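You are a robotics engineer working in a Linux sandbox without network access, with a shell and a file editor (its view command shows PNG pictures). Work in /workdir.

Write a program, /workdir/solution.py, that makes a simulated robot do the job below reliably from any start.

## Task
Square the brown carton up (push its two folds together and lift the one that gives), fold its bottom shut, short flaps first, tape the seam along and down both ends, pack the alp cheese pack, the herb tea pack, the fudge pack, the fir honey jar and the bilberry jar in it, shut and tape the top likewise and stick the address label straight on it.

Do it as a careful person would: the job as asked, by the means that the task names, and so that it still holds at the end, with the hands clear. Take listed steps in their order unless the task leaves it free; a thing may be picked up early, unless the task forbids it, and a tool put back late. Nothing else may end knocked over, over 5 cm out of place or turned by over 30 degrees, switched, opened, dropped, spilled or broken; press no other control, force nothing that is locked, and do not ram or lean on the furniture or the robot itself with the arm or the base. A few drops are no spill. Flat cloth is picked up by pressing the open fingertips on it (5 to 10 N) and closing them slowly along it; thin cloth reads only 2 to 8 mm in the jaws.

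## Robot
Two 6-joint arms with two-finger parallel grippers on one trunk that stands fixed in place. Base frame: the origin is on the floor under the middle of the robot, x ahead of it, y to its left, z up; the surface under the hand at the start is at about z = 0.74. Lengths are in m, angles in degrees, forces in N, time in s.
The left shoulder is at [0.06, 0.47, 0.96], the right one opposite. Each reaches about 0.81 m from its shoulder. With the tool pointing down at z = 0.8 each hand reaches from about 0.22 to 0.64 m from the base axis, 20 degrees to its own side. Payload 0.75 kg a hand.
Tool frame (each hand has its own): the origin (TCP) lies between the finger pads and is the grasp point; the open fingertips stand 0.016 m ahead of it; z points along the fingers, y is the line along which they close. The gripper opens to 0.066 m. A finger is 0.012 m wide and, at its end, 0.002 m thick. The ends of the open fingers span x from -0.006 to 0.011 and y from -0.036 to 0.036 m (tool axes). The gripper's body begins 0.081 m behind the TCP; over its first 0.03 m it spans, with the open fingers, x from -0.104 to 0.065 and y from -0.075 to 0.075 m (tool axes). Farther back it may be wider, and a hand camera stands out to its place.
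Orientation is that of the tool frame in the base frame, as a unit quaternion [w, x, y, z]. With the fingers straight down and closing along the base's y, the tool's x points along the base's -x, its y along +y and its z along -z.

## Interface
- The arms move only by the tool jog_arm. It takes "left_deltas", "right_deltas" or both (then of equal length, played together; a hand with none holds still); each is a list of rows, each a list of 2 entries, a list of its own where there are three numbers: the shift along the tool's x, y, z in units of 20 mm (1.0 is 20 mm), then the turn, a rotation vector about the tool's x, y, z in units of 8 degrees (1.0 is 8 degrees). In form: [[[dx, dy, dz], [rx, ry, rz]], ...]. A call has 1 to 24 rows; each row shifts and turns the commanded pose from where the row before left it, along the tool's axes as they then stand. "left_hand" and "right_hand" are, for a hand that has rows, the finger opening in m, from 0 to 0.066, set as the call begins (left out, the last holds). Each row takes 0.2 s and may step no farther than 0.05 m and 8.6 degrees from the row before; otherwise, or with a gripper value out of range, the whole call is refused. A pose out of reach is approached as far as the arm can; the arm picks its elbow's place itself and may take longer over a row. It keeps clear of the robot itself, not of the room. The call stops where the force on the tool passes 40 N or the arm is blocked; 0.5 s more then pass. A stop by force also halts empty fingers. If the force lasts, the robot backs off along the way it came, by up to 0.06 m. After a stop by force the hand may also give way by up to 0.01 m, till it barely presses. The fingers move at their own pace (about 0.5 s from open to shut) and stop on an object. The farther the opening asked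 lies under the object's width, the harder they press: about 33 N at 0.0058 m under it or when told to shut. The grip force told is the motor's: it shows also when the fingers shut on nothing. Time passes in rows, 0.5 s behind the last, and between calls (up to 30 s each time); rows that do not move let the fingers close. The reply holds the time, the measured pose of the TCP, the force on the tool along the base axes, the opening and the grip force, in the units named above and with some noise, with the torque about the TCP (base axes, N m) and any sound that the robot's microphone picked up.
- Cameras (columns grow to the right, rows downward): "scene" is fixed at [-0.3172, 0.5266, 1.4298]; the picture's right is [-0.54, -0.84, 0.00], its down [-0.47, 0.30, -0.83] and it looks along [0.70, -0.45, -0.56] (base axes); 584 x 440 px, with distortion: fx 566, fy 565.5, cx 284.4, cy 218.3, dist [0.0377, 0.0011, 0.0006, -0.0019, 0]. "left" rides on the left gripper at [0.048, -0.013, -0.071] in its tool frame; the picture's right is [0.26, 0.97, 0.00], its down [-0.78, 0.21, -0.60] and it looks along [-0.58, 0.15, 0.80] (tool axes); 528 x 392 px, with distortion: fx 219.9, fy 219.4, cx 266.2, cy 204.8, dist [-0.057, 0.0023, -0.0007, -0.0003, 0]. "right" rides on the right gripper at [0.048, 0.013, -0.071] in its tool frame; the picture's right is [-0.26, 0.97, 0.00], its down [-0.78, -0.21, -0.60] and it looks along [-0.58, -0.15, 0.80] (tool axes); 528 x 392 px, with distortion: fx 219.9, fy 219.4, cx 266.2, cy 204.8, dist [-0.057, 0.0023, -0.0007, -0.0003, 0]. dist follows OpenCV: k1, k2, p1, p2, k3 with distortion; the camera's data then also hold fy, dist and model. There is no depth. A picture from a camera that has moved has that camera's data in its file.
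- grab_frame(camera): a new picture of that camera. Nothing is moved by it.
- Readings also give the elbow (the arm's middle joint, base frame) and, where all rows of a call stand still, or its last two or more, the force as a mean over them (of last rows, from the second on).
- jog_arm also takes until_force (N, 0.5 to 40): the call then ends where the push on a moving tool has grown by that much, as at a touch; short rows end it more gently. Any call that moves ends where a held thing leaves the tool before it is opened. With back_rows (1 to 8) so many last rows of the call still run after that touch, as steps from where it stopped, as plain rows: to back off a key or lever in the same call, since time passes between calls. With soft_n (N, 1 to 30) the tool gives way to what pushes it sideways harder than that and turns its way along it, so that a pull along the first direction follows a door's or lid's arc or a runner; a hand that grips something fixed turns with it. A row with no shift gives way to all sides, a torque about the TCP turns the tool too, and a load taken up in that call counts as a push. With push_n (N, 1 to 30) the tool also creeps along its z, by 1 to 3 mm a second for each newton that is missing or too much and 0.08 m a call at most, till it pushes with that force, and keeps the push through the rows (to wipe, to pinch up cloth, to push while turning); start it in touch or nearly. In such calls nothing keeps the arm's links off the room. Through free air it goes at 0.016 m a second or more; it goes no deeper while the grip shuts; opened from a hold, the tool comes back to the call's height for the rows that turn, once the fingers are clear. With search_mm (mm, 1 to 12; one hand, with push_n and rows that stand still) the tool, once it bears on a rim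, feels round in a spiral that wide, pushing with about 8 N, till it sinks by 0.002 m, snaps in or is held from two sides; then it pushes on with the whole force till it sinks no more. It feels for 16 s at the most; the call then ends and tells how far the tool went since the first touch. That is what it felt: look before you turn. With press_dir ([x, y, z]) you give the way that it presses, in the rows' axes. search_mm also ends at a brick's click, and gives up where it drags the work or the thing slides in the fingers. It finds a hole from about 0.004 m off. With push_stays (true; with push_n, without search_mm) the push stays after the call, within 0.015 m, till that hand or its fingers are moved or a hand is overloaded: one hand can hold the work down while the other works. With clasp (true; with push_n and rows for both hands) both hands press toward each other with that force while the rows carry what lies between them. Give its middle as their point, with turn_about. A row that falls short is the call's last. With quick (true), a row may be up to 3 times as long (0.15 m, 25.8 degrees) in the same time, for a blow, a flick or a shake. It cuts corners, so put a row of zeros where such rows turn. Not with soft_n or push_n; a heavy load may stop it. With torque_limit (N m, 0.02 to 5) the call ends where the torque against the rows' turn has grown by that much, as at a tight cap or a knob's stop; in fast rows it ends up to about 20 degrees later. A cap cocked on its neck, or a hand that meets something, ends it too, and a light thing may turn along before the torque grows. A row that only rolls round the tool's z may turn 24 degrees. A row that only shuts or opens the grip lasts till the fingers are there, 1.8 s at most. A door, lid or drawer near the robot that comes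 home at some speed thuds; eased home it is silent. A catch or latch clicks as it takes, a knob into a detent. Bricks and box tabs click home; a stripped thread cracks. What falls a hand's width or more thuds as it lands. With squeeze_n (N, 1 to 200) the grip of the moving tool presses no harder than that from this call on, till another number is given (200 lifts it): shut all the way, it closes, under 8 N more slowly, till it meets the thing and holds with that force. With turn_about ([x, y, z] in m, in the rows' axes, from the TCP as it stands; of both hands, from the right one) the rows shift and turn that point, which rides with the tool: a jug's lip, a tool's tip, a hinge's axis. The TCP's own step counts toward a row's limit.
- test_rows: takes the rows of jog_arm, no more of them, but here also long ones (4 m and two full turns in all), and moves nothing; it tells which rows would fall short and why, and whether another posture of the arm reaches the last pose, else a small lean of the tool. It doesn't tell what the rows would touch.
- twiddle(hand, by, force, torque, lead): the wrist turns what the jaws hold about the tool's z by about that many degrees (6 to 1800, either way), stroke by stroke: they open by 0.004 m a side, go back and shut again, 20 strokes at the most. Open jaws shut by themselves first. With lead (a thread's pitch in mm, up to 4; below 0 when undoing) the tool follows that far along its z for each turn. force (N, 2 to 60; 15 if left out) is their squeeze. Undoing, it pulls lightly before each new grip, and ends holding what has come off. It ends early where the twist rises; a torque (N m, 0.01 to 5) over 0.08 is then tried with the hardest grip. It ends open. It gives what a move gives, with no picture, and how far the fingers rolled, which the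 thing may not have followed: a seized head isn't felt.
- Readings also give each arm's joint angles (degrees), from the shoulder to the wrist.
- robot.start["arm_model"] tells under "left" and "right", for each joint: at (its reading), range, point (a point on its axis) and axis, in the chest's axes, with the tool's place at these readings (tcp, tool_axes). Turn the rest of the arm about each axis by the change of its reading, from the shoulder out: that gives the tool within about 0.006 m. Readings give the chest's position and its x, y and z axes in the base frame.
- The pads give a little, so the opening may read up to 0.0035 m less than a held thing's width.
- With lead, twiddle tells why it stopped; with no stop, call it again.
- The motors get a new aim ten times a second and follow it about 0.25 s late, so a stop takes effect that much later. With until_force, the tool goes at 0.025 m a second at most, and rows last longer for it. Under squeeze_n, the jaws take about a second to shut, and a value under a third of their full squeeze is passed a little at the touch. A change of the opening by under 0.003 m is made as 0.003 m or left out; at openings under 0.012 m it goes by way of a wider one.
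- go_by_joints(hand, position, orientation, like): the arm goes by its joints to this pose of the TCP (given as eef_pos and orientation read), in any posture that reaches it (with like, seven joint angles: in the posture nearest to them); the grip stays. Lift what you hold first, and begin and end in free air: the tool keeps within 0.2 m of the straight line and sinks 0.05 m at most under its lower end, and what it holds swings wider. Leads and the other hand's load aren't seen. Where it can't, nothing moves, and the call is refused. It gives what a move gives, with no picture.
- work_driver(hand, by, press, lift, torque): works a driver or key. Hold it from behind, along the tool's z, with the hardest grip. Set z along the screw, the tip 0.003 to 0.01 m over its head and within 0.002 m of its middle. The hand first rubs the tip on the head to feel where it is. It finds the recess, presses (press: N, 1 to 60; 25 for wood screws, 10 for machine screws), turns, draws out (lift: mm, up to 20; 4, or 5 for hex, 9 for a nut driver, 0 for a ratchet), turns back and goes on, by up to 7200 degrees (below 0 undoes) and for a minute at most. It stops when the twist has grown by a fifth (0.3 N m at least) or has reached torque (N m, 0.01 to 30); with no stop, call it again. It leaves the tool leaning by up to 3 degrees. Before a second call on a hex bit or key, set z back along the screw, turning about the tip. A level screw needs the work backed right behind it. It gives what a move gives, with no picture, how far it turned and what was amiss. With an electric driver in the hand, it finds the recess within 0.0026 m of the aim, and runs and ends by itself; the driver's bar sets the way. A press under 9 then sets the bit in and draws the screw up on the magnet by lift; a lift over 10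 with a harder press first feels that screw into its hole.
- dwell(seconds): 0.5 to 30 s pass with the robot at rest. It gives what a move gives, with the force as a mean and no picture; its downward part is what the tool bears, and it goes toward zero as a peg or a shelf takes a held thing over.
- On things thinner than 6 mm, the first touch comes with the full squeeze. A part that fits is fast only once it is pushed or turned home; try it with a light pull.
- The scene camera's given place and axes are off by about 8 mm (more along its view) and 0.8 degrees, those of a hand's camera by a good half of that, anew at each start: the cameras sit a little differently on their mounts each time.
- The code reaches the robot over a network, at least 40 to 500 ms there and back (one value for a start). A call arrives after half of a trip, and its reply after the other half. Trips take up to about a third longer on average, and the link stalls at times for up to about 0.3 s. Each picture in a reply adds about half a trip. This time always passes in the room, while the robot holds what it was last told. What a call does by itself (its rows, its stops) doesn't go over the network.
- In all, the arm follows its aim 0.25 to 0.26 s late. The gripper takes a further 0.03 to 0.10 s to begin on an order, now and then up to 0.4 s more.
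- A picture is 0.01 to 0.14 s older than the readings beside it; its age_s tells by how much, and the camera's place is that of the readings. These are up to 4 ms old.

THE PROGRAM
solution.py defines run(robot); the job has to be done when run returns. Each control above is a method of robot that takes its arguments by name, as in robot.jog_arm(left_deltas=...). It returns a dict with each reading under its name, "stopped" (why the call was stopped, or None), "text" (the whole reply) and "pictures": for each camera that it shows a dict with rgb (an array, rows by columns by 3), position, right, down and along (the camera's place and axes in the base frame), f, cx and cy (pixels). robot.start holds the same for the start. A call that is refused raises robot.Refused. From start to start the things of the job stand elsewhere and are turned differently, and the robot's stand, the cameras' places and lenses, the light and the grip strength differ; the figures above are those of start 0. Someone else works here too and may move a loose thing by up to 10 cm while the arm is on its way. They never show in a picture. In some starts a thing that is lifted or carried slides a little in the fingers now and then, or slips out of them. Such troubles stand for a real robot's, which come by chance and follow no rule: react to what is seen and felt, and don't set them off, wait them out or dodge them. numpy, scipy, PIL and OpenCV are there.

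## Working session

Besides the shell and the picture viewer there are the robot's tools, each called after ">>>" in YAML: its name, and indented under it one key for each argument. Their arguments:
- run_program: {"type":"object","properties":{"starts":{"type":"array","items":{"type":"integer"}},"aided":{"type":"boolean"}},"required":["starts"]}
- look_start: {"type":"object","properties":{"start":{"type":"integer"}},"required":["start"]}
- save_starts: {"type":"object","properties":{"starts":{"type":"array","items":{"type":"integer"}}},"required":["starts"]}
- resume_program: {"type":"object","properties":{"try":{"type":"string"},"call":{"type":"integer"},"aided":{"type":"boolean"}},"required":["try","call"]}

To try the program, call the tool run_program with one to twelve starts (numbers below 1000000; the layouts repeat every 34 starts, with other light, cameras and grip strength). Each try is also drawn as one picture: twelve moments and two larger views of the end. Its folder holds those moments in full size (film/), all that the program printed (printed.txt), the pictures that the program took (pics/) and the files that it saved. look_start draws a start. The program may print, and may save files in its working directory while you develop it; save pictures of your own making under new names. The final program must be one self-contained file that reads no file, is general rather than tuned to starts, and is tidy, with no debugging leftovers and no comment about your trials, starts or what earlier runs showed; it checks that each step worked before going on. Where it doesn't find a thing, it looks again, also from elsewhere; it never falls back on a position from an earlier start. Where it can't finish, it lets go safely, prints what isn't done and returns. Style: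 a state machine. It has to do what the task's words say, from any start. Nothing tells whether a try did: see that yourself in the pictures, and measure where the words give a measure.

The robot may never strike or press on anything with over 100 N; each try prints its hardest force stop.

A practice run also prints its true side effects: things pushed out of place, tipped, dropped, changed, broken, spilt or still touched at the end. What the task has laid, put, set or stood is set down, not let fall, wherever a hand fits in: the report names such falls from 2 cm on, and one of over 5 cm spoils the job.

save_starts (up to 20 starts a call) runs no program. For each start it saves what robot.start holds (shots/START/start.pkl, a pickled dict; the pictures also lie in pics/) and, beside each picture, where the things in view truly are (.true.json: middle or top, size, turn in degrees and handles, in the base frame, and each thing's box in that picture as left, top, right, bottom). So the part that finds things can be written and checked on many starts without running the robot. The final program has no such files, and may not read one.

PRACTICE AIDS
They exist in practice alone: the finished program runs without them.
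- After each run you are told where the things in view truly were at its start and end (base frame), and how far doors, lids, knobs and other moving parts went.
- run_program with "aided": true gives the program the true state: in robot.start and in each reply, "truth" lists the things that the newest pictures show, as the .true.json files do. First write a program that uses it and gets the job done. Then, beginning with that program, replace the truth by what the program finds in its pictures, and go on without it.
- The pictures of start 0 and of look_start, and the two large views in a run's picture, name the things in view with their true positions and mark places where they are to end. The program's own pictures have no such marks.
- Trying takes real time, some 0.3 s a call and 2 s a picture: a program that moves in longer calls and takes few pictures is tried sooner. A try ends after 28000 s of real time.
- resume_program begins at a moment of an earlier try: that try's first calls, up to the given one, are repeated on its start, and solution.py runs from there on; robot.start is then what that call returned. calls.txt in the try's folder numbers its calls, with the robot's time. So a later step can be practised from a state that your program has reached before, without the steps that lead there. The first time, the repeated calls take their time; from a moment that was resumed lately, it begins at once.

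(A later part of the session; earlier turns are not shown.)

```bash
cd /workdir && ls && wc -l src/*.py sol_ctx28a.py && diff <(cat src_ctx28a/p5_setup.py) <(cat src/p5_setup.py) | head -220
```

```text
exp
pics
runs
shots
sol_ctx20a.py
sol_ctx21a.py
sol_ctx27a.py
sol_ctx27b.py
sol_ctx28a.py
solution.py
src
src_ctx14
src_ctx15
src_ctx16
src_ctx17
src_ctx18
src_ctx19
src_ctx21a
src_ctx22a
src_ctx24a
src_ctx26a
src_ctx27a
src_ctx27b
src_ctx28a
start0
tmp
tools
   121 src/dev.py
   123 src/p0_base.py
   382 src/p1_arm.py
   344 src/p2_eye.py
   310 src/p3_things.py
   303 src/p4_cell.py
   593 src/p5_setup.py
   360 src/p6_shut.py
   383 src/p7_pack.py
   150 src/p8_label.py
   107 src/p9_job.py
   241 src/xlib.py
  2977 sol_ctx28a.py
  6394 total
15c15
< HANDLE = 0.0345             # where the handle's middle lies across the gun
---
> END_GRIP = -0.24            # taken this far back, the handle's end can swing past the palm
114c114
< def gun_grip(place, roll=180):
---
> def gun_grip(place, roll=180, along=-0.196, up=0, lean=0):
116c116
<     return on_table(*place) @ pose((-0.196, HANDLE, 0.03), spin(Z, roll) @ DOWN)
---
>     return on_table(*place) @ pose((along, HANDLE, 0.03 + up), spin(Y, -lean) @ spin(Z, roll) @ DOWN)
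144a145
>     gun_bed = None          # where it last lay before it slipped out of the hand
238,243c239,247
<         last = self.gun.centre
<         self.find_thing(self.gun, self.right, 0.26)
<         moved = self.gun.centre - last
<         if np.linalg.norm(moved) > 0.035 and not self.gun.slipped:
<             self.gun_home = self.gun_home.moved(moved)
<         self.gun.slipped = False
---
>         gun = self.gun
>         if gun.slipped and self.lies_toppled(gun, self.right, 0.26, 0.3):
>             self.hang_gun()
>         if gun.toppled:
>             self.lay_gun()
>         last = gun.centre
>         self.find_thing(gun, self.right, 0.26)
>         if np.linalg.norm(gun.centre - last) > 0.035 and not gun.slipped:
>             self.gun_home = self.gun_home.moved(gun.centre - last)
245c249
<             if self.feeder_room(self.gun) < 0.003 * (1 + self.attempt):
---
>             if self.feeder_room(gun) < 0.003 * (1 + self.attempt):
247a252,273
>     def hang_gun(self):
>         """Lifts the overturned tape gun by its handle's end in a light grip, till it hangs straight down."""
>         rise = [self.right.drawn_in(gun_grip(self.gun.place, 0, END_GRIP + ahead, up))
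>                 for ahead, up in ((0.003, 0.03), (0.02, 0.09), (0.04, 0.16), (0.04, 0.27))]
>         self.take_gun(0, END_GRIP)
>         self.hold_gun(gun_in_hand(90, 0.044 * Z))
>         self.gun.place = self.gun_bed
>         self.body.move({self.right: rise}, step=0.012, rest=3, squeeze_n=14)
>         say('HUNG', true_hang(self))
> 
>     def lay_gun(self):
>         """Spins the hanging tape gun round, sets its nose on the table and lowers the handle, so that it lies right again."""
>         way = [self.right.drawn_in(gun_grip(self.gun.place, 180, END_GRIP + ahead, up, lean)) for ahead, up, lean in (
>             (0.24, 0.26, 35), (0.24, 0.225, 35), (0.19, 0.207, 35), (0.137, 0.185, 30), (0.081, 0.145, 20), (0.037, 0.094, 10),
>             (0.009, 0.034, 0), (0, 0, 0))]
>         self.body.stay(self.right, squeeze_n=200)
>         self.travel({self.right: way[0]})
>         say('SPUN', true_hang(self))
>         for hand in way[1:]: self.body.move({self.right: hand}, step=0.008); say('  LAY', true_hang(self))
>         self.gun.toppled = False
>         self.leave_gun()
> 
275c301
<     def take_gun(self, roll):
---
>     def take_gun(self, *grip):
277c303
<         self.approach({self.right: gun_grip(gun.place, roll)}, {self.right: GUN_GAP}, {self.right: 0.09 * Z},
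---
>         self.approach({self.right: gun_grip(gun.place, *grip)}, {self.right: GUN_GAP}, {self.right: 0.09 * Z},
281a308,322
>         gun.slipped = False
> 
>     def hold_gun(self, held):
>         """Notes how the tape gun sits in the right hand, or that it has left it."""
>         self.held = held
>         self.loose = [thing for thing in self.loose if thing is not self.gun] + [self.gun] * (held is None)
>         self.right.hold(*() if held is None else (held, GUN_BALLS, GUN_WEIGHT, 96))
>         self.right.push_point = FINGERTIP * Z if held is None else carry(held, ROLLER)
> 
>     def lose_gun(self):
>         """Notes that the tape gun has slipped out of the hand, to be sought below it."""
>         gun, frame = self.gun, self.right.where @ self.held
>         self.gun_bed, gun.place = gun.place, vec(*frame[:2, 3], azimuth(frame[:3, 0]))
>         gun.slipped, gun.toppled = True, False
>         self.hold_gun(None)
286a328
>         self.hold_gun(None)
```

```bash
cd /workdir && for f in p0_base p1_arm p2_eye p3_things p4_cell p6_shut p7_pack p8_label p9_job; do echo "=== $f"; diff src_ctx28a/$f.py src/$f.py; done; cat exp/fl.py
```

```text
=== p0_base
=== p1_arm
=== p2_eye
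=== p3_things
136a137,138
> HANDLE = 0.0345                                         # where the handle's middle lies across the tape gun
> OVERTURNED = pose((0, 2 * HANDLE, 0.056), spin(X, 180))     # the tape gun's frame when it lies upside down
250a253,272
> class TapeGun(Thing):
>     """It lies on its side plate, unless a fall has overturned it."""
> 
>     def frame_at(self, place):
>         return on_table(*place) @ (OVERTURNED if self.toppled else np.eye(4))
> 
>     def find_toppled(self, views, region, hiders):
>         """Tells whether it shows upside down, and keeps its place then. The side plate then hides the roll's red hub."""
>         *guess, _ = spot(views, "red", "red", plate((-0.294, 0.023), (-0.186, 0.045, 0.046)), range(-90, 91, 4), 0.015, region)
>         result = fit(views, lambda values: placed(on_table(*values) @ OVERTURNED, self.shape), "anything", guess,
>                      (0.015, 0.015, 15), 0.012, 0.005, hiders, creases=True)
>         hub = carry(on_table(*result.values), np.linspace(vec(-0.135, 0.04, 0.055), vec(-0.09, 0.04, 0.055), 8))
>         red, clear = np.concatenate([view.seen("red", hub) for view in views], 1)
>         self.toppled = result.support - red @ clear / (clear.sum() + 1) > 0.62
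>         say('overturned', self.toppled, round(result.support, 2), round(red @ clear / (clear.sum() + 1), 2), result.values)
>         if self.toppled:
>             self.place = result.values
>         return self.toppled
> 
> 
253,254c275,276
<     return Thing("tape gun", "red", face, GUN, vec(-0.296, -0.015, 0), vec(0.015, 0.117, 0.058), range(-60, 61, 4),
<                  parts=GUN_PARTS)
---
>     return TapeGun("tape gun", "red", face, GUN, vec(-0.296, -0.015, 0), vec(0.015, 0.117, 0.058), range(-60, 61, 4),
>                    parts=GUN_PARTS)
=== p4_cell
279,284c279,284
<     def lies_toppled(self, jar):
<         """Looks whether a jar lies on its side."""
<         views = self.look_at(jar.centre, self.left, 0.33, twice=True)
<         return (jar.find_toppled(views, self.cells_round(jar, 0.14 + 0.04 * self.attempt), self.hiders(jar))
<                 and jar.find_toppled(views + self.look_at(jar.centre, self.left, 0.22)[:1], self.cells_round(jar, 0.03),
<                                      self.hiders(jar)))
---
>     def lies_toppled(self, thing, arm, distance=0.22, radius=0.14):
>         """Looks whether a jar lies on its side, or the tape gun upside down."""
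>         views = self.look_at(thing.centre, arm, 1.5 * distance, twice=True)
>         return (thing.find_toppled(views, self.cells_round(thing, radius + 0.04 * self.attempt), self.hiders(thing))
>                 and thing.find_toppled(views + self.look_at(thing.centre, arm, distance)[:1], self.cells_round(thing, 0.03),
>                                        self.hiders(thing)))
=== p6_shut
178,190d177
<     def hold_gun(self, held):
<         """Notes how the tape gun sits in the right hand, or that it has left it."""
<         self.held = held
<         self.right.hold(*() if held is None else (held, GUN_BALLS, GUN_WEIGHT, 96))
<         self.right.push_point = FINGERTIP * Z if held is None else carry(held, ROLLER)
< 
<     def lose_gun(self):
<         """Notes that the tape gun has slipped out of the hand, to be sought below it."""
<         frame = self.right.where @ self.held
<         self.gun.place, self.gun.slipped = vec(*frame[:2, 3], azimuth(frame[:3, 0])), True
<         self.loose.append(self.gun)
<         self.hold_gun(None)
< 
199c186
<         if self.held is None:
---
>         if self.held is None or self.gun.toppled:
204d190
<             self.loose.remove(self.gun)
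221,222d206
<         self.hold_gun(None)
<         self.loose.append(self.gun)
=== p7_pack
135c135
<             if np.linalg.norm(off[:2, 3]) < 0.04 and abs(azimuth(off[:3, 0])) < 26:
---
>             if np.linalg.norm(off[:2, 3]) < 0.04 and abs(azimuth(off[:3, 0])) < 26 and not self.gun.slipped:
295c295
<             if not (thing.is_jar and (thing.slipped or self.attempt) and self.lies_toppled(thing)):
---
>             if not (thing.is_jar and (thing.slipped or self.attempt) and self.lies_toppled(thing, self.left)):
=== p8_label
=== p9_job
92c92,93
<         for needed, action in ((self.taken, self.put_aside), (self.held is not None, self.return_gun),
---
>         for needed, action in ((self.taken, self.put_aside),
>                                (self.held is not None, self.lay_gun if self.gun.toppled else self.return_gun),
def main(robot):
    job=drive(robot,until='gather'); r=job.right; b=job.body; g=job.gun
    job.gun_home=g.moved(np.zeros(3)); job.find_gun(); home=g.place.copy()
    say('CHECK upright',job.lies_toppled(g,r,0.26,0.3))
    job.gun_bed=home if job.in_reach(g) else job.gun_place()[0]; job.hang_gun()
    ft=job.find_thing; job.find_thing=lambda *a:None; job.lay_gun(); del job.find_thing
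    say('FLIPPED',TAP[0].truth['red tape gun']['centre'])
    g.slipped=True; g.place=g.place+(0.05,0.08,10); job.state='fetch_gun'
    while job.state=='fetch_gun': say('FETCH'); job.step()
    say('NOW',job.state)
    if job.state=='tape': job.return_gun()
    job.rest()
```

```bash
cd /workdir && sed -n 100,345p src/p5_setup.py
```

```text
    """The trouble of moving a thing over the table."""
    return 0.5 * move.any() + 8 * np.linalg.norm(move * (1, 1, 0.003))


def crowding(outlines, blocks):
    """For each of some outlines, a cost that grows as it comes close to any of some blocks."""
    return 3 * np.maximum(1 - np.min([block.distance(outlines).min(-1) for block in blocks], 0) / 0.03, 0) ** 2


def gun_room(gun):
    """The room that the lying tape gun takes up, with that of the hand that takes it."""
    return gun.blocks + [Block.spanning((-0.225, -0.044, 0), (-0.125, 0.113, 0.2), gun.frame)]


def gun_grip(place, roll=180, along=-0.196, up=0, lean=0):
    """The hand round the lying tape gun's handle. In a deeper grip the gun would swing aside when it is pressed on."""
    return on_table(*place) @ pose((along, HANDLE, 0.03 + up), spin(Y, -lean) @ spin(Z, roll) @ DOWN)


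def gun_in_hand(droop=GUN_DROOP, shift=(0, 0, 0)):
    grip = np.linalg.inv(on_table(0, 0, 0)) @ gun_grip((0, 0, 0))
    return pose(vec(0.002, 0, 0.006) + shift, spin(Y, -droop)) @ np.linalg.inv(grip)


def roller_at(along, up, tilt):
    """The gun's frame in the carton's, with its roller over the seam, up above the top, and its handle tilted ahead."""
    return pose((along, 0, TOP + up), spin(Y, tilt) @ np.column_stack([-Z, -X, Y])) @ pose(-ROLLER)


def wrist_flex(tilt):
    """How far the roller runs beside where the motors tell, as the loaded wrist gives."""
    return np.interp(tilt, (0, 50, 58, 63), (0.001, 0.003, 0.005, 0.011))


def footprints(frames):
    """Points round the foot of the standing carton, for each of some frames."""
    frames = np.array(frames)
    points = outline((-END, -SIDE), (END, SIDE), np.eye(4)) @ np.swapaxes(frames[:, :3, :3], 1, 2) + frames[:, None, :3, 3]
    return points * (1, 1, 0) + (TABLE + 0.005) * Z


class SetUp(Cell):
    """The steps that turn the flat carton into a box that stands with its bottom up."""

    gun_home = None         # the tape gun where it belongs
    gun_bed = None          # where it last lay before it slipped out of the hand
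    upright = False         # whether the carton has been turned over onto its taped bottom

    def squaring_cost(self, arm, place, blocks):
        way, options, gap = fold_ways(on_table(*place))[self.arms.index(arm)]
        return self.rate(arm, [way(*option) for option in options], blocks, gap=gap)[0].min()

    def squaring_place(self, *movable):
        """The nearest place for the flat carton at which it can be squared, once the movable things are out of the way."""
        raised = vec(*itertools.product((-STANDING, STANDING), (-0.19, 0.23), (0.09,)))
        blocks, staying = self.blocks(carton=False), self.blocks(*movable, carton=False)
        moves = vec(*itertools.product(np.arange(-6, 15, 2) / 100, np.r_[-14:-4:2, -4:5, 6:11:2] / 100, range(-32, 33, 8)))
        best, least, wanted = self.flat, np.inf, min(room(flat_outline(self.flat), blocks) - 0.002, 0.004)
        goal = self.work_place()

        def standing_cost(place):
            frames = standing_up(squared(on_table(*place - 4 * Z)), goal)
            costs = self.rate(self.left, [carrying(frames, *grip) for grip in FLAP_GRIPS], [], gap=0.04)[0]
            return np.min(3 * costs + [grip_dislike(*grip) for grip in FLAP_GRIPS])

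        for move in sorted(moves, key=effort):
            place = self.flat + move
            corners = carry(on_table(*place), raised)
            if effort(move) > least:
                break
            if (corners[:, 0].min() > PLATE + 0.012 and place[0] > self.edge + 0.06 and abs(place[2]) < 32
                    and room(corners, self.fixed) > 0.005
                    and all(room(flat_outline(self.flat + share * move), staying) > wanted for share in (1, 0.5))):
                cost = (effort(move) + 30 * max(wanted - room(flat_outline(place), blocks), 0)
                        + sum(self.squaring_cost(arm, place, staying) for arm in self.arms) + standing_cost(place))
                if cost < least:
                    best, least = place, cost
        return best

    def gun_place(self, hindrance=lambda gun: 0):
        """The nearest place for the tape gun at which it can be taken for taping and is not much in the way, and its cost."""
        others, (frames, costs) = self.blocks(self.gun), self.work_places()
        outlines, turning = footprints(frames), vec((max(0.37, self.edge + 0.08), -0.01, TABLE + 0.005))
        moves = vec(*itertools.product(np.arange(-8, 9, 2) / 100, np.arange(-8, 9) / 100, range(-40, 41, 8)))
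        best, least = self.gun.place, np.inf
        for move in sorted(moves, key=effort):
            if effort(move) > least:
                break
            gun = self.gun.moved(move)
            foot = placed(gun.frame, GUN)[:, 0] * (1, 1, 0) + (TABLE + 0.005) * Z
            if not self.in_reach(gun) or move.any() and (
                    room(np.vstack([foot, carry(gun.frame, [0.015 * X])]), others) < 0.012
                    or foot[:, 0].min() < max(PLATE + 0.01, self.edge - 0.03)):
                continue
            cost = effort(move) + 25 * max(0.16 - room(turning, gun.blocks), 0) + self.cramped(gun)
            if cost < least:
                cost += hindrance(gun) + 2 * np.min(costs + crowding(outlines, gun_room(gun)))
            if cost < least:
                best, least = gun.place, cost
        return best, least

    def hindrance(self, place):
        """What it costs to square the carton at a place beside the tape gun, as a function of the latter."""
        others = self.blocks(self.gun, carton=False)
        free = self.squaring_cost(self.right, place, others)
        touching = min(room(flat_outline(self.flat), self.gun.blocks), 0) - 0.002

        def cost(gun):
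            wanted = 0.01 if self.carton or (gun.place != self.gun.place).any() else touching
            if room(flat_outline(place), gun.blocks) < wanted or np.isinf(free):
                return np.inf
            return self.squaring_cost(self.right, place, gun.blocks + others) - free

        return cost

    def in_reach(self, gun):
        """Whether the wrist turns far enough to take the tape gun as it is held for taping."""
        q, margin = self.right.joints(gun_grip(gun.place))
        return margin > 3 and q[5] < 0

    def feeder_room(self, gun):
        """The room between the hand that takes the tape gun and the label feeder."""
        balls = self.right.hand_balls(GUN_GAP, NO_LOAD)
        return np.min(self.label.block.distance(carry(gun_grip(gun.place), balls[:, :3])) - balls[:, 3])

    def cramped(self, gun):
        """A cost that grows as that room runs short."""
        return 2 * max(1 - self.feeder_room(gun) / 0.012, 0) ** 2

    def homes(self):
        """The tape gun at places close enough to where it belongs, each with a cost."""
        others = self.blocks(self.gun, carton=False)
        for move in vec(*itertools.product((0, 0.014), (0, -0.012, -0.024, 0.012), range(-24, 25, 4))):
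            gun = self.gun_home.moved(move)
            if room(carry(gun.frame, [0.015 * X, ROLL + 0.055 * Y]) * (1, 1, 0) + TABLE * Z, others) > 0.01 or not move.any():
                yield gun, 0.4 * np.sum((move / (0.024, 0.024, 24)) ** 2) + self.cramped(gun)

    def find_gun(self):
        """Looks at the tape gun and sees to it that it can be taken. Where somebody else has moved it, its home moves along."""
        gun = self.gun
        if gun.slipped and self.lies_toppled(gun, self.right, 0.26, 0.3):
            self.hang_gun()
        if gun.toppled:
            self.lay_gun()
        last = gun.centre
        self.find_thing(gun, self.right, 0.26)
        if np.linalg.norm(gun.centre - last) > 0.035 and not gun.slipped:
            self.gun_home = self.gun_home.moved(gun.centre - last)
        for _ in range(3):
            if self.feeder_room(gun) < 0.003 * (1 + self.attempt):
                self.free_gun()

    def hang_gun(self):
        """Lifts the overturned tape gun by its handle's end in a light grip, till it hangs straight down."""
        rise = [self.right.drawn_in(gun_grip(self.gun.place, 0, END_GRIP + ahead, up))
                for ahead, up in ((0.003, 0.03), (0.02, 0.09), (0.04, 0.16), (0.04, 0.27))]
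        self.take_gun(0, END_GRIP)
        self.hold_gun(gun_in_hand(90, 0.044 * Z))
        self.gun.place = self.gun_bed
        self.body.move({self.right: rise}, step=0.012, rest=3, squeeze_n=14)
        say('HUNG', true_hang(self))

    def lay_gun(self):
        """Spins the hanging tape gun round, sets its nose on the table and lowers the handle, so that it lies right again."""
        way = [self.right.drawn_in(gun_grip(self.gun.place, 180, END_GRIP + ahead, up, lean)) for ahead, up, lean in (
            (0.24, 0.26, 35), (0.24, 0.225, 35), (0.19, 0.207, 35), (0.137, 0.185, 30), (0.081, 0.145, 20), (0.037, 0.094, 10),
            (0.009, 0.034, 0), (0, 0, 0))]
        self.body.stay(self.right, squeeze_n=200)
        self.travel({self.right: way[0]})
        say('SPUN', true_hang(self))
        for hand in way[1:]: self.body.move({self.right: hand}, step=0.008); say('  LAY', true_hang(self))
        self.gun.toppled = False
        self.leave_gun()

    def free_gun(self):
        """Pushes the tape gun away from the label feeder, with the open fingers against its roll or round its handle."""
        right, gun = self.right, self.gun
        side = np.sign(HANDLE - within(gun.frame, self.label.centre)[1])
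        hands = [at_tip(ROLL + (-0.01, -0.07 * side, 0.036), spin(Z, roll) @ DOWN) for roll in (90, -90)]
        for along, lean, roll in itertools.product(np.arange(-28, -19) / 100, (0, 10, 20, 28), ROLLS):
            finger = vec(along, HANDLE - 0.017 * side, 0.036)
            hands.append(at_tip(finger + GUN_GAP / 2 * vec(0, side * cos(lean), -sin(lean)),
                                leaning(lean, 90 * side) @ spin(Z, roll)))

        def way(hand):
            return gun.frame @ [hand @ pose(-0.07 * Z), hand, shifted(hand, (0.035 - hand[0, 3] / 15) * side * Y)]

        above, hand, end = way(*self.choose(right, way, zip(hands), self.blocks(gun), lambda hand: 3 * (hand[2, 2] - hand[0, 3]),
                                            gap=GUN_GAP, touching=False))
        self.approach({right: hand}, {right: GUN_GAP}, {right: (above - hand)[:3, 3]}, lambda: self.confirm_thing(gun), 0.01)
        self.body.move({right: end}, step=0.006)
        self.body.move({right: end @ pose(-0.07 * Z)}, step=0.015)
        self.find_thing(gun, right, 0.26)

    def shift_gun(self, place):
        if (place != self.gun.place).any():
            self.take_gun(0)
            self.body.move({self.right: gun_grip(place, 0)}, step=0.008, turn=2.5)
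            self.gun.place = place
            self.leave_gun()

    def take_gun(self, *grip):
        gun = self.gun
        self.approach({self.right: gun_grip(gun.place, *grip)}, {self.right: GUN_GAP}, {self.right: 0.09 * Z},
                      lambda: self.confirm_thing(gun))
        self.body.grip(self.right, 0, squeeze_n=200)
        if not self.holds_gun():
            raise Trouble("the tape gun's handle is not in the hand")
        gun.slipped = False

    def hold_gun(self, held):
        """Notes how the tape gun sits in the right hand, or that it has left it."""
        self.held = held
        self.loose = [thing for thing in self.loose if thing is not self.gun] + [self.gun] * (held is None)
        self.right.hold(*() if held is None else (held, GUN_BALLS, GUN_WEIGHT, 96))
        self.right.push_point = FINGERTIP * Z if held is None else carry(held, ROLLER)

    def lose_gun(self):
        """Notes that the tape gun has slipped out of the hand, to be sought below it."""
        gun, frame = self.gun, self.right.where @ self.held
        self.gun_bed, gun.place = gun.place, vec(*frame[:2, 3], azimuth(frame[:3, 0]))
        gun.slipped, gun.toppled = True, False
        self.hold_gun(None)

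    def holds_gun(self):
        return 0.013 < self.body.opening(self.right) < 0.027

    def leave_gun(self):
        self.hold_gun(None)
        self.body.grip(self.right, GUN_GAP)
        self.body.move({self.right: shifted(self.right.target, 0.09 * Z)})
        self.find_thing(self.gun, self.right, 0.26)

    def drag_flat(self, place):
        """Presses the open fingertips on the flat carton and draws it to a place. If it has sprung open, they first press it flat."""
        body, flat, starts, ends = self.body, on_table(*self.flat), {}, {}
        arc = [flat[:3, :3] @ (0, 1 - cos(shear), sin(shear)) * 0.17
               for shear in np.linspace(self.carton.shear if self.carton else 0, 0, 5 if self.carton else 1)]
        for arm in self.arms:
            def way(along, across, roll):
                hand = at_tip(vec(along, -across * arm.mirror, 0.017), spin(Z, roll) @ DOWN)
                return [shifted(flat @ hand, arc[0]), flat @ hand, on_table(*place + 0.12 * (place - self.flat)) @ hand]

            options = itertools.product((0.02, -0.03, -0.09), (0.11, 0.15), (0, -60 * arm.mirror))
            _, starts[arm], ends[arm] = way(*self.choose(arm, way, options, self.blocks(carton=False),
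                                                         lambda along, *_: 3 * abs(along), gap=0.04))
```

```bash
cd /workdir && sed -n 170,360p src/p6_shut.py; cat src/p9_job.py
```

```text
                self.push_long_flaps()
                self.measure_flaps(1, 3)
            if max(self.carton.upper[1::2]) < LONG_OVER:
                break
        if min(self.carton.upper[1::2]) < LONG_DOWN:
            raise Trouble("the long flaps don't stay down")
        self.carton.upper[::2] = 89

    def gun_arc(self):
        """The hand's way up from the lying tape gun, round its nose while that still rests on the table."""
        arc = [shifted(gun_grip(self.gun.place), ahead * heading(self.gun.place[2]) + up * Z)
               for ahead, up in ((0, 0), (0.003, 0.03), (0.02, 0.09), (0.05, 0.15), (0.05, 0.25))]
        return arc[:2] + [self.right.leaned_in(hand, min(hand[2, 3] - TABLE, 0.18)) for hand in arc[2:]]

    def fetch_gun(self):
        """Lifts the tape gun in a light grip, so that it swings nose down, and then grips it hard."""
        if self.held is None or self.gun.toppled:
            self.find_gun()
            if not self.in_reach(self.gun):
                self.shift_gun(self.gun_place()[0])
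            self.take_gun(180)
            self.hold_gun(gun_in_hand())
            self.body.move({self.right: self.gun_arc()[1:-1]}, step=0.015, rest=0, squeeze_n=14)
        self.body.move({self.right: self.gun_arc()[-1]}, step=0.015, rest=5)
        self.body.move({self.right: gun_turns()}, step=0.02, rest=0, squeeze_n=200)

    def return_gun(self):
        if self.held is None:
            return
        if self.upright:
            foot = footprints([self.carton.frame])
            homes = [(cost + crowding(foot, gun_room(gun))[0], gun.place) for gun, cost in self.homes() if self.in_reach(gun)]
            self.gun.place = min(homes + [(1.5, self.gun.place)], key=lambda home: home[0])[1]
        right, arc = self.right, self.gun_arc()
        self.travel({right: gun_turns()[-1]})
        self.body.move({right: [gun_turns()[0], arc[-1]]}, step=0.02, rest=0)
        self.body.move({right: arc[-2::-1]}, step=0.01, rest=3)
        self.leave_gun()

    def check_tape(self):
        """Looks at the seam and at both ends. Tape that is missing or broken is laid afresh."""
        views = self.inspect(0.02, (1, 6, 1, 6), SHUT)
        frame = self.carton.frame
        for arm, flap in (self.left, 0), (self.right, 2):
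            outward = self.carton.outward(flap)
            views += self.look(frame[:3, 3] + END * outward + 0.035 * Z, 0.21,
                               {arm: azimuth(outward) - vec(48, 35, 20, 0)}, elevations=(28, 38))[:1]
        for name, (points, normal) in TAPE_COURSE.items():
            contrast = np.fmax.reduce([stripe_contrast(view, frame, points, normal) for view in views])
            say(name, (contrast * 100).round())
            if np.mean(contrast < 0.06) > 0.1:
                raise Trouble(f"there is not enough tape on the {name}", then="place_for_taping")
        return "peel_label" if self.upright else None

    def roller(self, along, up, tilt):
        """The right hand's pose for a stage of the roller."""
        aside = self.swerve - wrist_flex(tilt)
        return self.carton.frame @ shifted(roller_at(along, up, tilt), aside * Y) @ np.linalg.inv(self.held)

    def sight_gun(self):
        """Sees the tape gun and the carton together, so that the roller comes down right on the seam."""
        point, seam = carry(self.carton.frame, (-0.14, 0, 0.08)), azimuth(self.carton.frame[:3, 0])
        views = self.look(point, 0.3, {self.left: seam - vec(90, 75, 60)}, elevations=(40, 50, 60))
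        views += self.look(point, 0.3, {self.left: seam - vec(20, 0, -15)}, elevations=(40, 50, 60))[:1]
        self.find_carton(views, 0.006, 3, 1, (1, 4, 1, 4), SHUT if self.attempt else ())

        def held(values):
            return nudge(values[3:]) @ gun_in_hand(values[0], (values[1], 0, values[2]))

        fits = [fit(views, lambda values: placed(self.right.where @ held(values), GUN), "anything",
                    np.r_[GUN_DROOP + more, np.zeros(8)], (6, 0.012, 0.006, 0.002, 0.002, 0.002, 1, 1, 1), 0.03,
                    hiders=self.hiders(self.gun), creases=True) for more in (0, -9, 9, 18)]
        result = max(fits, key=lambda found: found.support)
        say('gun', result.values, round(result.support, 2), result.marks, true_gun(self))
        if result.support < 0.5:
            raise Trouble("the tape gun does not show in the hand", then="return_gun" if self.attempt else None)
        self.hold_gun(held(result.values))

    def sweep(self, stages):
        """The balls that the right arm fills as the roller goes through some stages."""
        centres, radii = self.right.balls(self.right.joints([self.roller(*stage) for stage in stages])[0])
        return centres.reshape(1, -1, 3), np.tile(radii, len(stages))

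    def press_down(self, hands, gap, force, other):
        """The left hand comes down on the carton's top in the easiest of some poses, given in the carton's frame."""
        left, frame = self.left, self.carton.frame
        goal = frame @ self.choose(left, lambda hand: [shifted(frame @ hand, 0.06 * Z), frame @ hand], zip(hands),
                                   self.blocks(carton=False), gap=gap, other=other)[0]
        self.approach({left: shifted(goal, 0.008 * Z)}, {left: gap}, {left: 0.06 * Z}, step=0.01)
        self.body.move({left: shifted(goal, 0.003 * Z)}, rows=4, rest=2, push={left: -force * Z})

    def lift_left(self):
        left = self.left
        self.body.move({left: shifted(left.where, 0.02 * Z) @ pose(-0.04 * Z)}, step=0.01, push={left: 0 * Z})

    def roll(self, stages, force, step=0.006, rest=1):
        """Leads the roller through stages (along, up, tilt), pushing along and up with the two forces given.

        Tells how far along and up it has got.
        """
        right, axes = self.right, self.carton.frame[:3, :3]
        self.body.move({right: [self.roller(*stage) for stage in stages]}, step=step, turn=3, rest=rest,
                       push={right: axes @ (force[0], 0, force[1])})
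        along, aside, up = within(self.carton.frame, carry(right.where, right.push_point))
        self.swerve = np.clip(self.swerve - 0.5 * (aside + wrist_flex(stages[-1][2])), -0.015, 0.015)
        say(np.round(stages[-1], 3), self.body.reply.get('heard') or '', self.snap('scene') and true_gun(self))
        return along, up - TOP

    def round_edge(self, stages, force, passed):
        """Moves the pressed roller on by small steps till it rolls round an edge. Tells whether that was felt."""
        return any(passed(*self.roll([stage], force, rest=0)) for stage in stages)

    def tape(self):
        """Holds the long flaps down and draws the tape up the far end, along the seam and down the near end."""
        if self.held is None:
            return "fetch_gun"
        self.swerve = 0.0
        self.travel({self.right: self.right.drawn_in(self.roller(-WALL - 0.04, -0.02, 0))})
        self.sight_gun()
        if self.taping_costs([self.carton.frame])[0] > 1.2:
            raise Trouble("the carton has got out of the tape gun's reach", then="return_gun")
        self.press_down([at_tip(vec(0.08, 0, TOP), axes_from(-Z - lean * X, Y) @ spin(Z, roll))
                         for lean in (0.55, 0.4) for roll in ROLLS], OPEN, 8, self.sweep([(-0.045, ROLLER_RADIUS, 8)]))
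        try:
            self.lay_tape()
        except Trouble:
            self.tear_off()
            raise
        self.cut_tape()
        self.lift_left()

    def tear_off(self):
        """Takes the tape gun up and away while the left hand still holds the carton, which cuts the tape."""
        right = self.right
        outward = unit((carry(right.where, right.push_point) - self.carton.frame[:3, 3]) * (1, 1, 0))
        self.body.move({right: [right.drawn_in(shifted(right.where, 0.015 * outward + up * Z)) for up in (0.015, 0.07, 0.13)]},
                       step=0.012, push={right: 0 * Z})

    def roll_up(self):
        """Rolls the tape up the far end and round its edge. It is pressed on harder till it is heard to come off the roll."""
        for force in 6, 8, 10:
            self.roll([(-WALL - 0.012, -LEG - 0.004, -3)], (0, 0), 0.012)
            self.body.trim(self.right, tolerance=0.003)
            self.body.sounds.clear()
            self.roll([(-WALL, -LEG + 0.012, -3)], (force, 0), 0.003, 2)
            pressed, _ = self.roll([(-WALL, -0.008, 0)], (force, 0))
            if any("rip" in sound for sound in self.body.sounds):
                break
            self.roll([(-WALL - 0.012, -0.012, 0)], (0, 0))
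        else:
            raise Trouble("the tape does not take on the carton's end")
        if not self.round_edge([(-WALL + 1.5 * max(up - 0.008, 0), up, 0) for up in np.arange(-0.002, 0.03, 0.0025)], (force, 0),
                               lambda along, _: along > pressed + 0.01):
            raise Trouble("the roller does not get round the carton's edge")

    def lay_tape(self):
        top = ROLLER_RADIUS
        self.roll_up()
        self.carton.upper[:] = 90
        self.swerve -= TOP_SWERVE
        self.roll([(-0.075, top, 6)], (0, -8), 0.012)
        self.roll([(-0.04, top, 8)], (0, -8))
        self.lift_left()
        self.press_down([at_tip(vec(0, -0.066, TOP), leaning(lean, toward) @ spin(Z, roll))
                         for lean, toward in ((42, -65), (48, -75)) for roll in ROLLS], 0, 5,
                        self.sweep([(-0.04, top, 8), (0.02, top, 20), (0.07, top, 32)]))
        for along, tilt in (0.02, 20), (0.07, 34):
            self.roll([(along, top, tilt)], (0, -8))
        _, level = self.roll([(0.115, top, 54)], (0, -8))
        self.round_edge([(along, top, 58) for along in np.arange(0.12, 0.156, 0.004)], (0, -7.5), lambda _, up: up < level - 0.008)
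        self.roll_down()

    def roll_down(self):
        """Rolls the tape down the near end. The roller leaves the edge before it is pushed hard, or it would climb back."""
        for first in -0.015, -0.028:
            self.roll([(WALL, first, 62)], (-2, -1.5), 0.005)
            for up in np.linspace(first, -LEG, 4)[1:]:
                _, reached = self.roll([(WALL, up, 63)], (-4.5, 0), 0.005)
            if reached < -0.027:
                return
            self.roll([(WALL + 0.018, -0.006, 60)], (0, -2))
        raise Trouble("the roller does not get down the carton's end")

    def cut_tape(self):
        """Swings the tape gun up from the near end, or else just lifts it."""
        try:
            self.roll([(WALL + 0.012, -LEG, 63)], (0, 0), 0.004, 0)
            self.roll([(WALL + 0.03, -0.04, 52), (WALL + 0.04, -0.01, 40)], (0, 0), 0.008)
            self.roll([(WALL + 0.035, 0.02, 32), (WALL + 0.02, 0.05, 25), (WALL - 0.01, 0.08, 20)], (0, 0), 0.012)
        except Trouble:
            self.tear_off()


# ---------------------------------------------------------------- the state machine

# Each state is a method, which may name the state to go on with. Otherwise the next one in this table follows.
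STATES = {
    "survey": "find the things on the table",
    "gather": "bring the goods within easy reach",
    "make_room": "make room for squaring",
    "square": "square the carton up",
    "true_up": "make its walls stay square",
    "stand_up": "stand it on end",
    "fold_short_flaps": "fold the short flaps",
    "fold_long_flaps": "fold the long flaps",
    "place_for_taping": "place the carton for taping",
    "fetch_gun": "take up the tape gun",
    "tape": "tape the seam",
    "return_gun": "put the tape gun back",
    "check_tape": "check the tape",
    "turn_over": "turn the carton over",
    "align": "place it for packing",
    "splay": "open its top",
    "pick": "take up the goods",
    "put": "pack the goods",
    "peel_label": "peel the label off",
    "stick_label": "stick the label on",
    "press_label": "press the label down",
    "tidy_gun": "leave the tape gun where it belongs",
    "rest": "take the hands clear",
}
# After trouble a state is tried again, but after these the carton has to be sought first.
RECOVERIES = {"square": "make_room", "stand_up": "find_fallen", "turn_over": "find_turned",
              "fold_short_flaps": "bring_back", "fold_long_flaps": "bring_back"}
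TRIES = 4
SLIPS = 20                  # so many things may slip out of the hands before that counts against the tries


class Job(Label):
    def __init__(self, robot):
        super().__init__(robot)
        self.state = self.task = "survey"
        self.failures, self.slips = Counter(), 0

    def step(self):
        """Runs one state. After trouble the hands withdraw, and the robot looks afresh and tries again."""
        order = [*STATES, "done"]
        stage = self.state, self.upright, self.packed
        self.task, self.attempt = self.state if self.state in STATES else self.task, self.failures[stage]
        try:
            self.state = getattr(self, self.state)() or order[order.index(self.state) + 1]
        except (Trouble, self.robot.Refused, ValueError) as trouble:         # the last: pictures that give nothing to fit
            print(f"While trying to {STATES[self.task]}: {trouble}.")
            say('TROUBLE', [(f.name, f.lineno) for f in traceback.extract_tb(trouble.__traceback__)][1:4])
            slipped = self.withdraw()
            self.slips += slipped
            self.failures[stage] += not slipped or self.slips > SLIPS
            if self.failures[stage] >= TRIES:
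                self.state = "give_up"
            else:
                self.state = getattr(trouble, "then", None) or RECOVERIES.get(self.state, self.state)

    def withdraw(self):
        """Lets go of all that the hands aren't meant to hold and backs them off. Tells whether a load has left them."""
        body, loads = self.body, sum(len(arm.load) for arm in self.arms)
        with suppress(Trouble, self.robot.Refused):
            body.move({arm: arm.where for arm in self.arms}, rows=2, rest=3, push=dict.fromkeys(self.arms, 0 * Z))
        if self.taken and not self.holds_thing():
            self.lose_thing()
        if self.held is not None and not self.holds_gun():
            self.lose_gun()
        for arm in self.arms:
            if not len(arm.load) and arm.gap <= 0.02 and body.opening(arm) > 0.0005:
                with suppress(Trouble, self.robot.Refused):
                    body.grip(arm, min(body.opening(arm) + 0.015, OPEN))
        goals = {arm: self.way_out(arm) for arm in self.arms}
        for arms in self.arms, [self.left], [self.right]:
            with suppress(Trouble, self.robot.Refused):
                body.move({arm: goals[arm] for arm in arms}, step=0.012)
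        return sum(len(arm.load) for arm in self.arms) < loads

    def way_out(self, arm):
        """A pose a little back and up for a hand that is close to something."""
        close = arm.clearance(arm.aim, self.blocks())[0] < 0.05
        poses = [shifted(arm.target, up * Z) @ pose(-back * Z) for back, up in ((0.04, 0.04), (0, 0.05), (0.04, 0))]
        return next((hand for hand in poses if close and arm.joints(hand)[1] > -2), arm.target)

    def rest(self):
        self.travel({arm: RESTING for arm in self.arms}, {arm: OPEN for arm in self.arms if not len(arm.load)})

    def give_up(self):
        """Puts down what the hands hold, takes them clear and tells what is left."""
        for needed, action in ((self.taken, self.put_aside),
                               (self.held is not None, self.lay_gun if self.gun.toppled else self.return_gun),
                               (self.pinch, self.return_label), (True, self.rest)):
            if needed:
                with suppress(Trouble, self.robot.Refused):
                    action()
        end = "top" if self.upright else "bottom"
        print(f"Giving up at the carton's {end}, with {self.packed} of {len(self.goods)} goods packed. "
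              f"Not done: {STATES[self.task]}, and all that follows it.")
        return "done"


def run(robot):
    job = Job(robot)
    while job.state != "done":
        job.step()
```

```bash
cd /workdir && for d in runs/117_*; do echo == $d; grep -E "CHECK|HUNG|SPUN|LAY|FLIP|overturned|NOW|While|EXC|FETCH" $d/printed.txt | cut -c1-200; done
```

```text
== runs/117_start0
[50 83s] overturned False 0.35 0.92 [0.641 -0.41 1.416]
[50 83s] CHECK upright False
[61 104s] HUNG tilt -6 handle [-6 -1 12] up 0.273 F [0 -1 -6] gap 0.0219
[66 112s] SPUN tilt 32 handle [-8 3 12] up 0.274 F [-6 -1 -6] gap 0.0217
[69 114s] LAY tilt 30 handle [-8 3 12] up 0.228 F [0 0 -3] gap 0.0217
[72 116s] LAY tilt 30 handle [-8 2 12] up 0.207 F [7 1 -3] gap 0.0217
[75 119s] LAY tilt 37 handle [-7 2 14] up 0.194 F [5 0 0] gap 0.0217
[78 122s] LAY tilt 54 handle [-5 1 19] up 0.150 F [4 1 -2] gap 0.0217
[81 125s] LAY tilt 70 handle [0 1 21] up 0.098 F [0 -1 1] gap 0.0217
[84 128s] LAY tilt 85 handle [6 1 22] up 0.036 F [-0 0 0] gap 0.0217
[87 130s] LAY tilt 94 handle [7 1 21] up 0.012 F [-5 -3 35] gap 0.0217
[89 133s] FLIPPED [0.496, -0.391, 0.767]
[89 133s] FETCH
[97 148s] overturned True 0.84 0.0 [0.64 -0.42 -6.574]
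[101 156s] overturned True 0.86 0.0 [0.639 -0.419 -6.833]
[111 171s] HUNG tilt -11 handle [4 -1 13] up 0.275 F [0 0 -6] gap 0.0219
[116 180s] SPUN tilt 27 handle [3 2 14] up 0.273 F [1 0 -2] gap 0.0217
[119 182s] LAY tilt 25 handle [3 3 13] up 0.231 F [-0 0 -2] gap 0.0217
[122 184s] LAY tilt 25 handle [3 2 14] up 0.210 F [6 -0 -3] gap 0.0217
[125 187s] LAY tilt 32 handle [4 2 13] up 0.197 F [5 1 0] gap 0.0217
[128 190s] LAY tilt 51 handle [4 1 13] up 0.154 F [4 0 -2] gap 0.0217
[131 192s] LAY tilt 67 handle [4 0 11] up 0.099 F [1 -0 1] gap 0.0217
[134 195s] LAY tilt 83 handle [4 1 11] up 0.037 F [-0 0 0] gap 0.0217
[137 197s] LAY tilt 91 handle [5 1 11] up 0.009 F [0 -1 12] gap 0.0217
[154 223s] NOW tape
== runs/117_start12
[53 105s] overturned False 0.31 0.65 [0.52 -0.434 -2.087]
[53 105s] CHECK upright False
EXC Trouble('the arm stopped: stopped in row 7 (right hand): the held thing left the tool; the commanded pose is now the measured one') [('hang_gun', 1721), ('move', 437), ('play', 404), ('send', 420)
== runs/117_start31
[48 82s] overturned False 0.36 0.8 [0.652 -0.468 -7.848]
[48 82s] CHECK upright False
[59 105s] HUNG tilt -4 handle [-0 -1 12] up 0.272 F [1 1 -7] gap 0.0217
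[64 115s] SPUN tilt 29 handle [-15 1 8] up 0.274 F [2 0 -2] gap 0.0217
[67 118s] LAY tilt 27 handle [-16 1 8] up 0.228 F [1 1 -1] gap 0.0217
[70 120s] LAY tilt 28 handle [-15 1 7] up 0.211 F [7 1 -2] gap 0.0217
[73 124s] LAY tilt 48 handle [-13 0 13] up 0.189 F [9 0 -3] gap 0.0217
[76 127s] LAY tilt 55 handle [-12 0 18] up 0.149 F [6 1 -2] gap 0.022
[79 130s] LAY tilt 70 handle [-8 1 22] up 0.097 F [1 -0 1] gap 0.0217
[82 134s] LAY tilt 86 handle [-2 1 24] up 0.035 F [-0 0 0] gap 0.0217
[85 136s] LAY tilt 94 handle [-2 1 22] up 0.013 F [-5 -0 26] gap 0.0217
[87 141s] FLIPPED [0.498, -0.422, 0.767]
[87 141s] FETCH
[95 157s] overturned True 0.75 0.0 [0.653 -0.451 -5.093]
[99 165s] overturned False 0.44 0.0 [0.651 -0.443 -2.985]
While trying to take up the tape gun: the tape gun was not found.
[133 244s] FETCH
[139 250s] overturned True 0.73 0.0 [0.643 -0.431 -12.252]
[142 257s] overturned True 0.74 0.0 [0.642 -0.431 -12.291]
[152 275s] HUNG tilt -12 handle [9 -1 12] up 0.272 F [1 0 -7] gap 0.0217
[157 284s] SPUN tilt 25 handle [-6 0 9] up 0.274 F [-1 0 -3] gap 0.0217
[160 287s] LAY tilt 23 handle [-6 1 9] up 0.231 F [1 1 -1] gap 0.0217
[163 290s] LAY tilt 24 handle [-5 0 9] up 0.213 F [7 1 -1] gap 0.0217
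[166 293s] LAY tilt 34 handle [-5 1 10] up 0.195 F [5 1 -1] gap 0.0217
[169 297s] LAY tilt 52 handle [-5 0 11] up 0.152 F [5 1 -2] gap 0.0217
[172 300s] LAY tilt 68 handle [-5 1 12] up 0.099 F [1 0 0] gap 0.0217
[175 304s] LAY tilt 85 handle [-4 1 14] up 0.037 F [1 1 -0] gap 0.0217
[178 306s] LAY tilt 95 handle [-4 0 14] up 0.008 F [-1 -0 10] gap 0.0217
[197 338s] NOW tape
```

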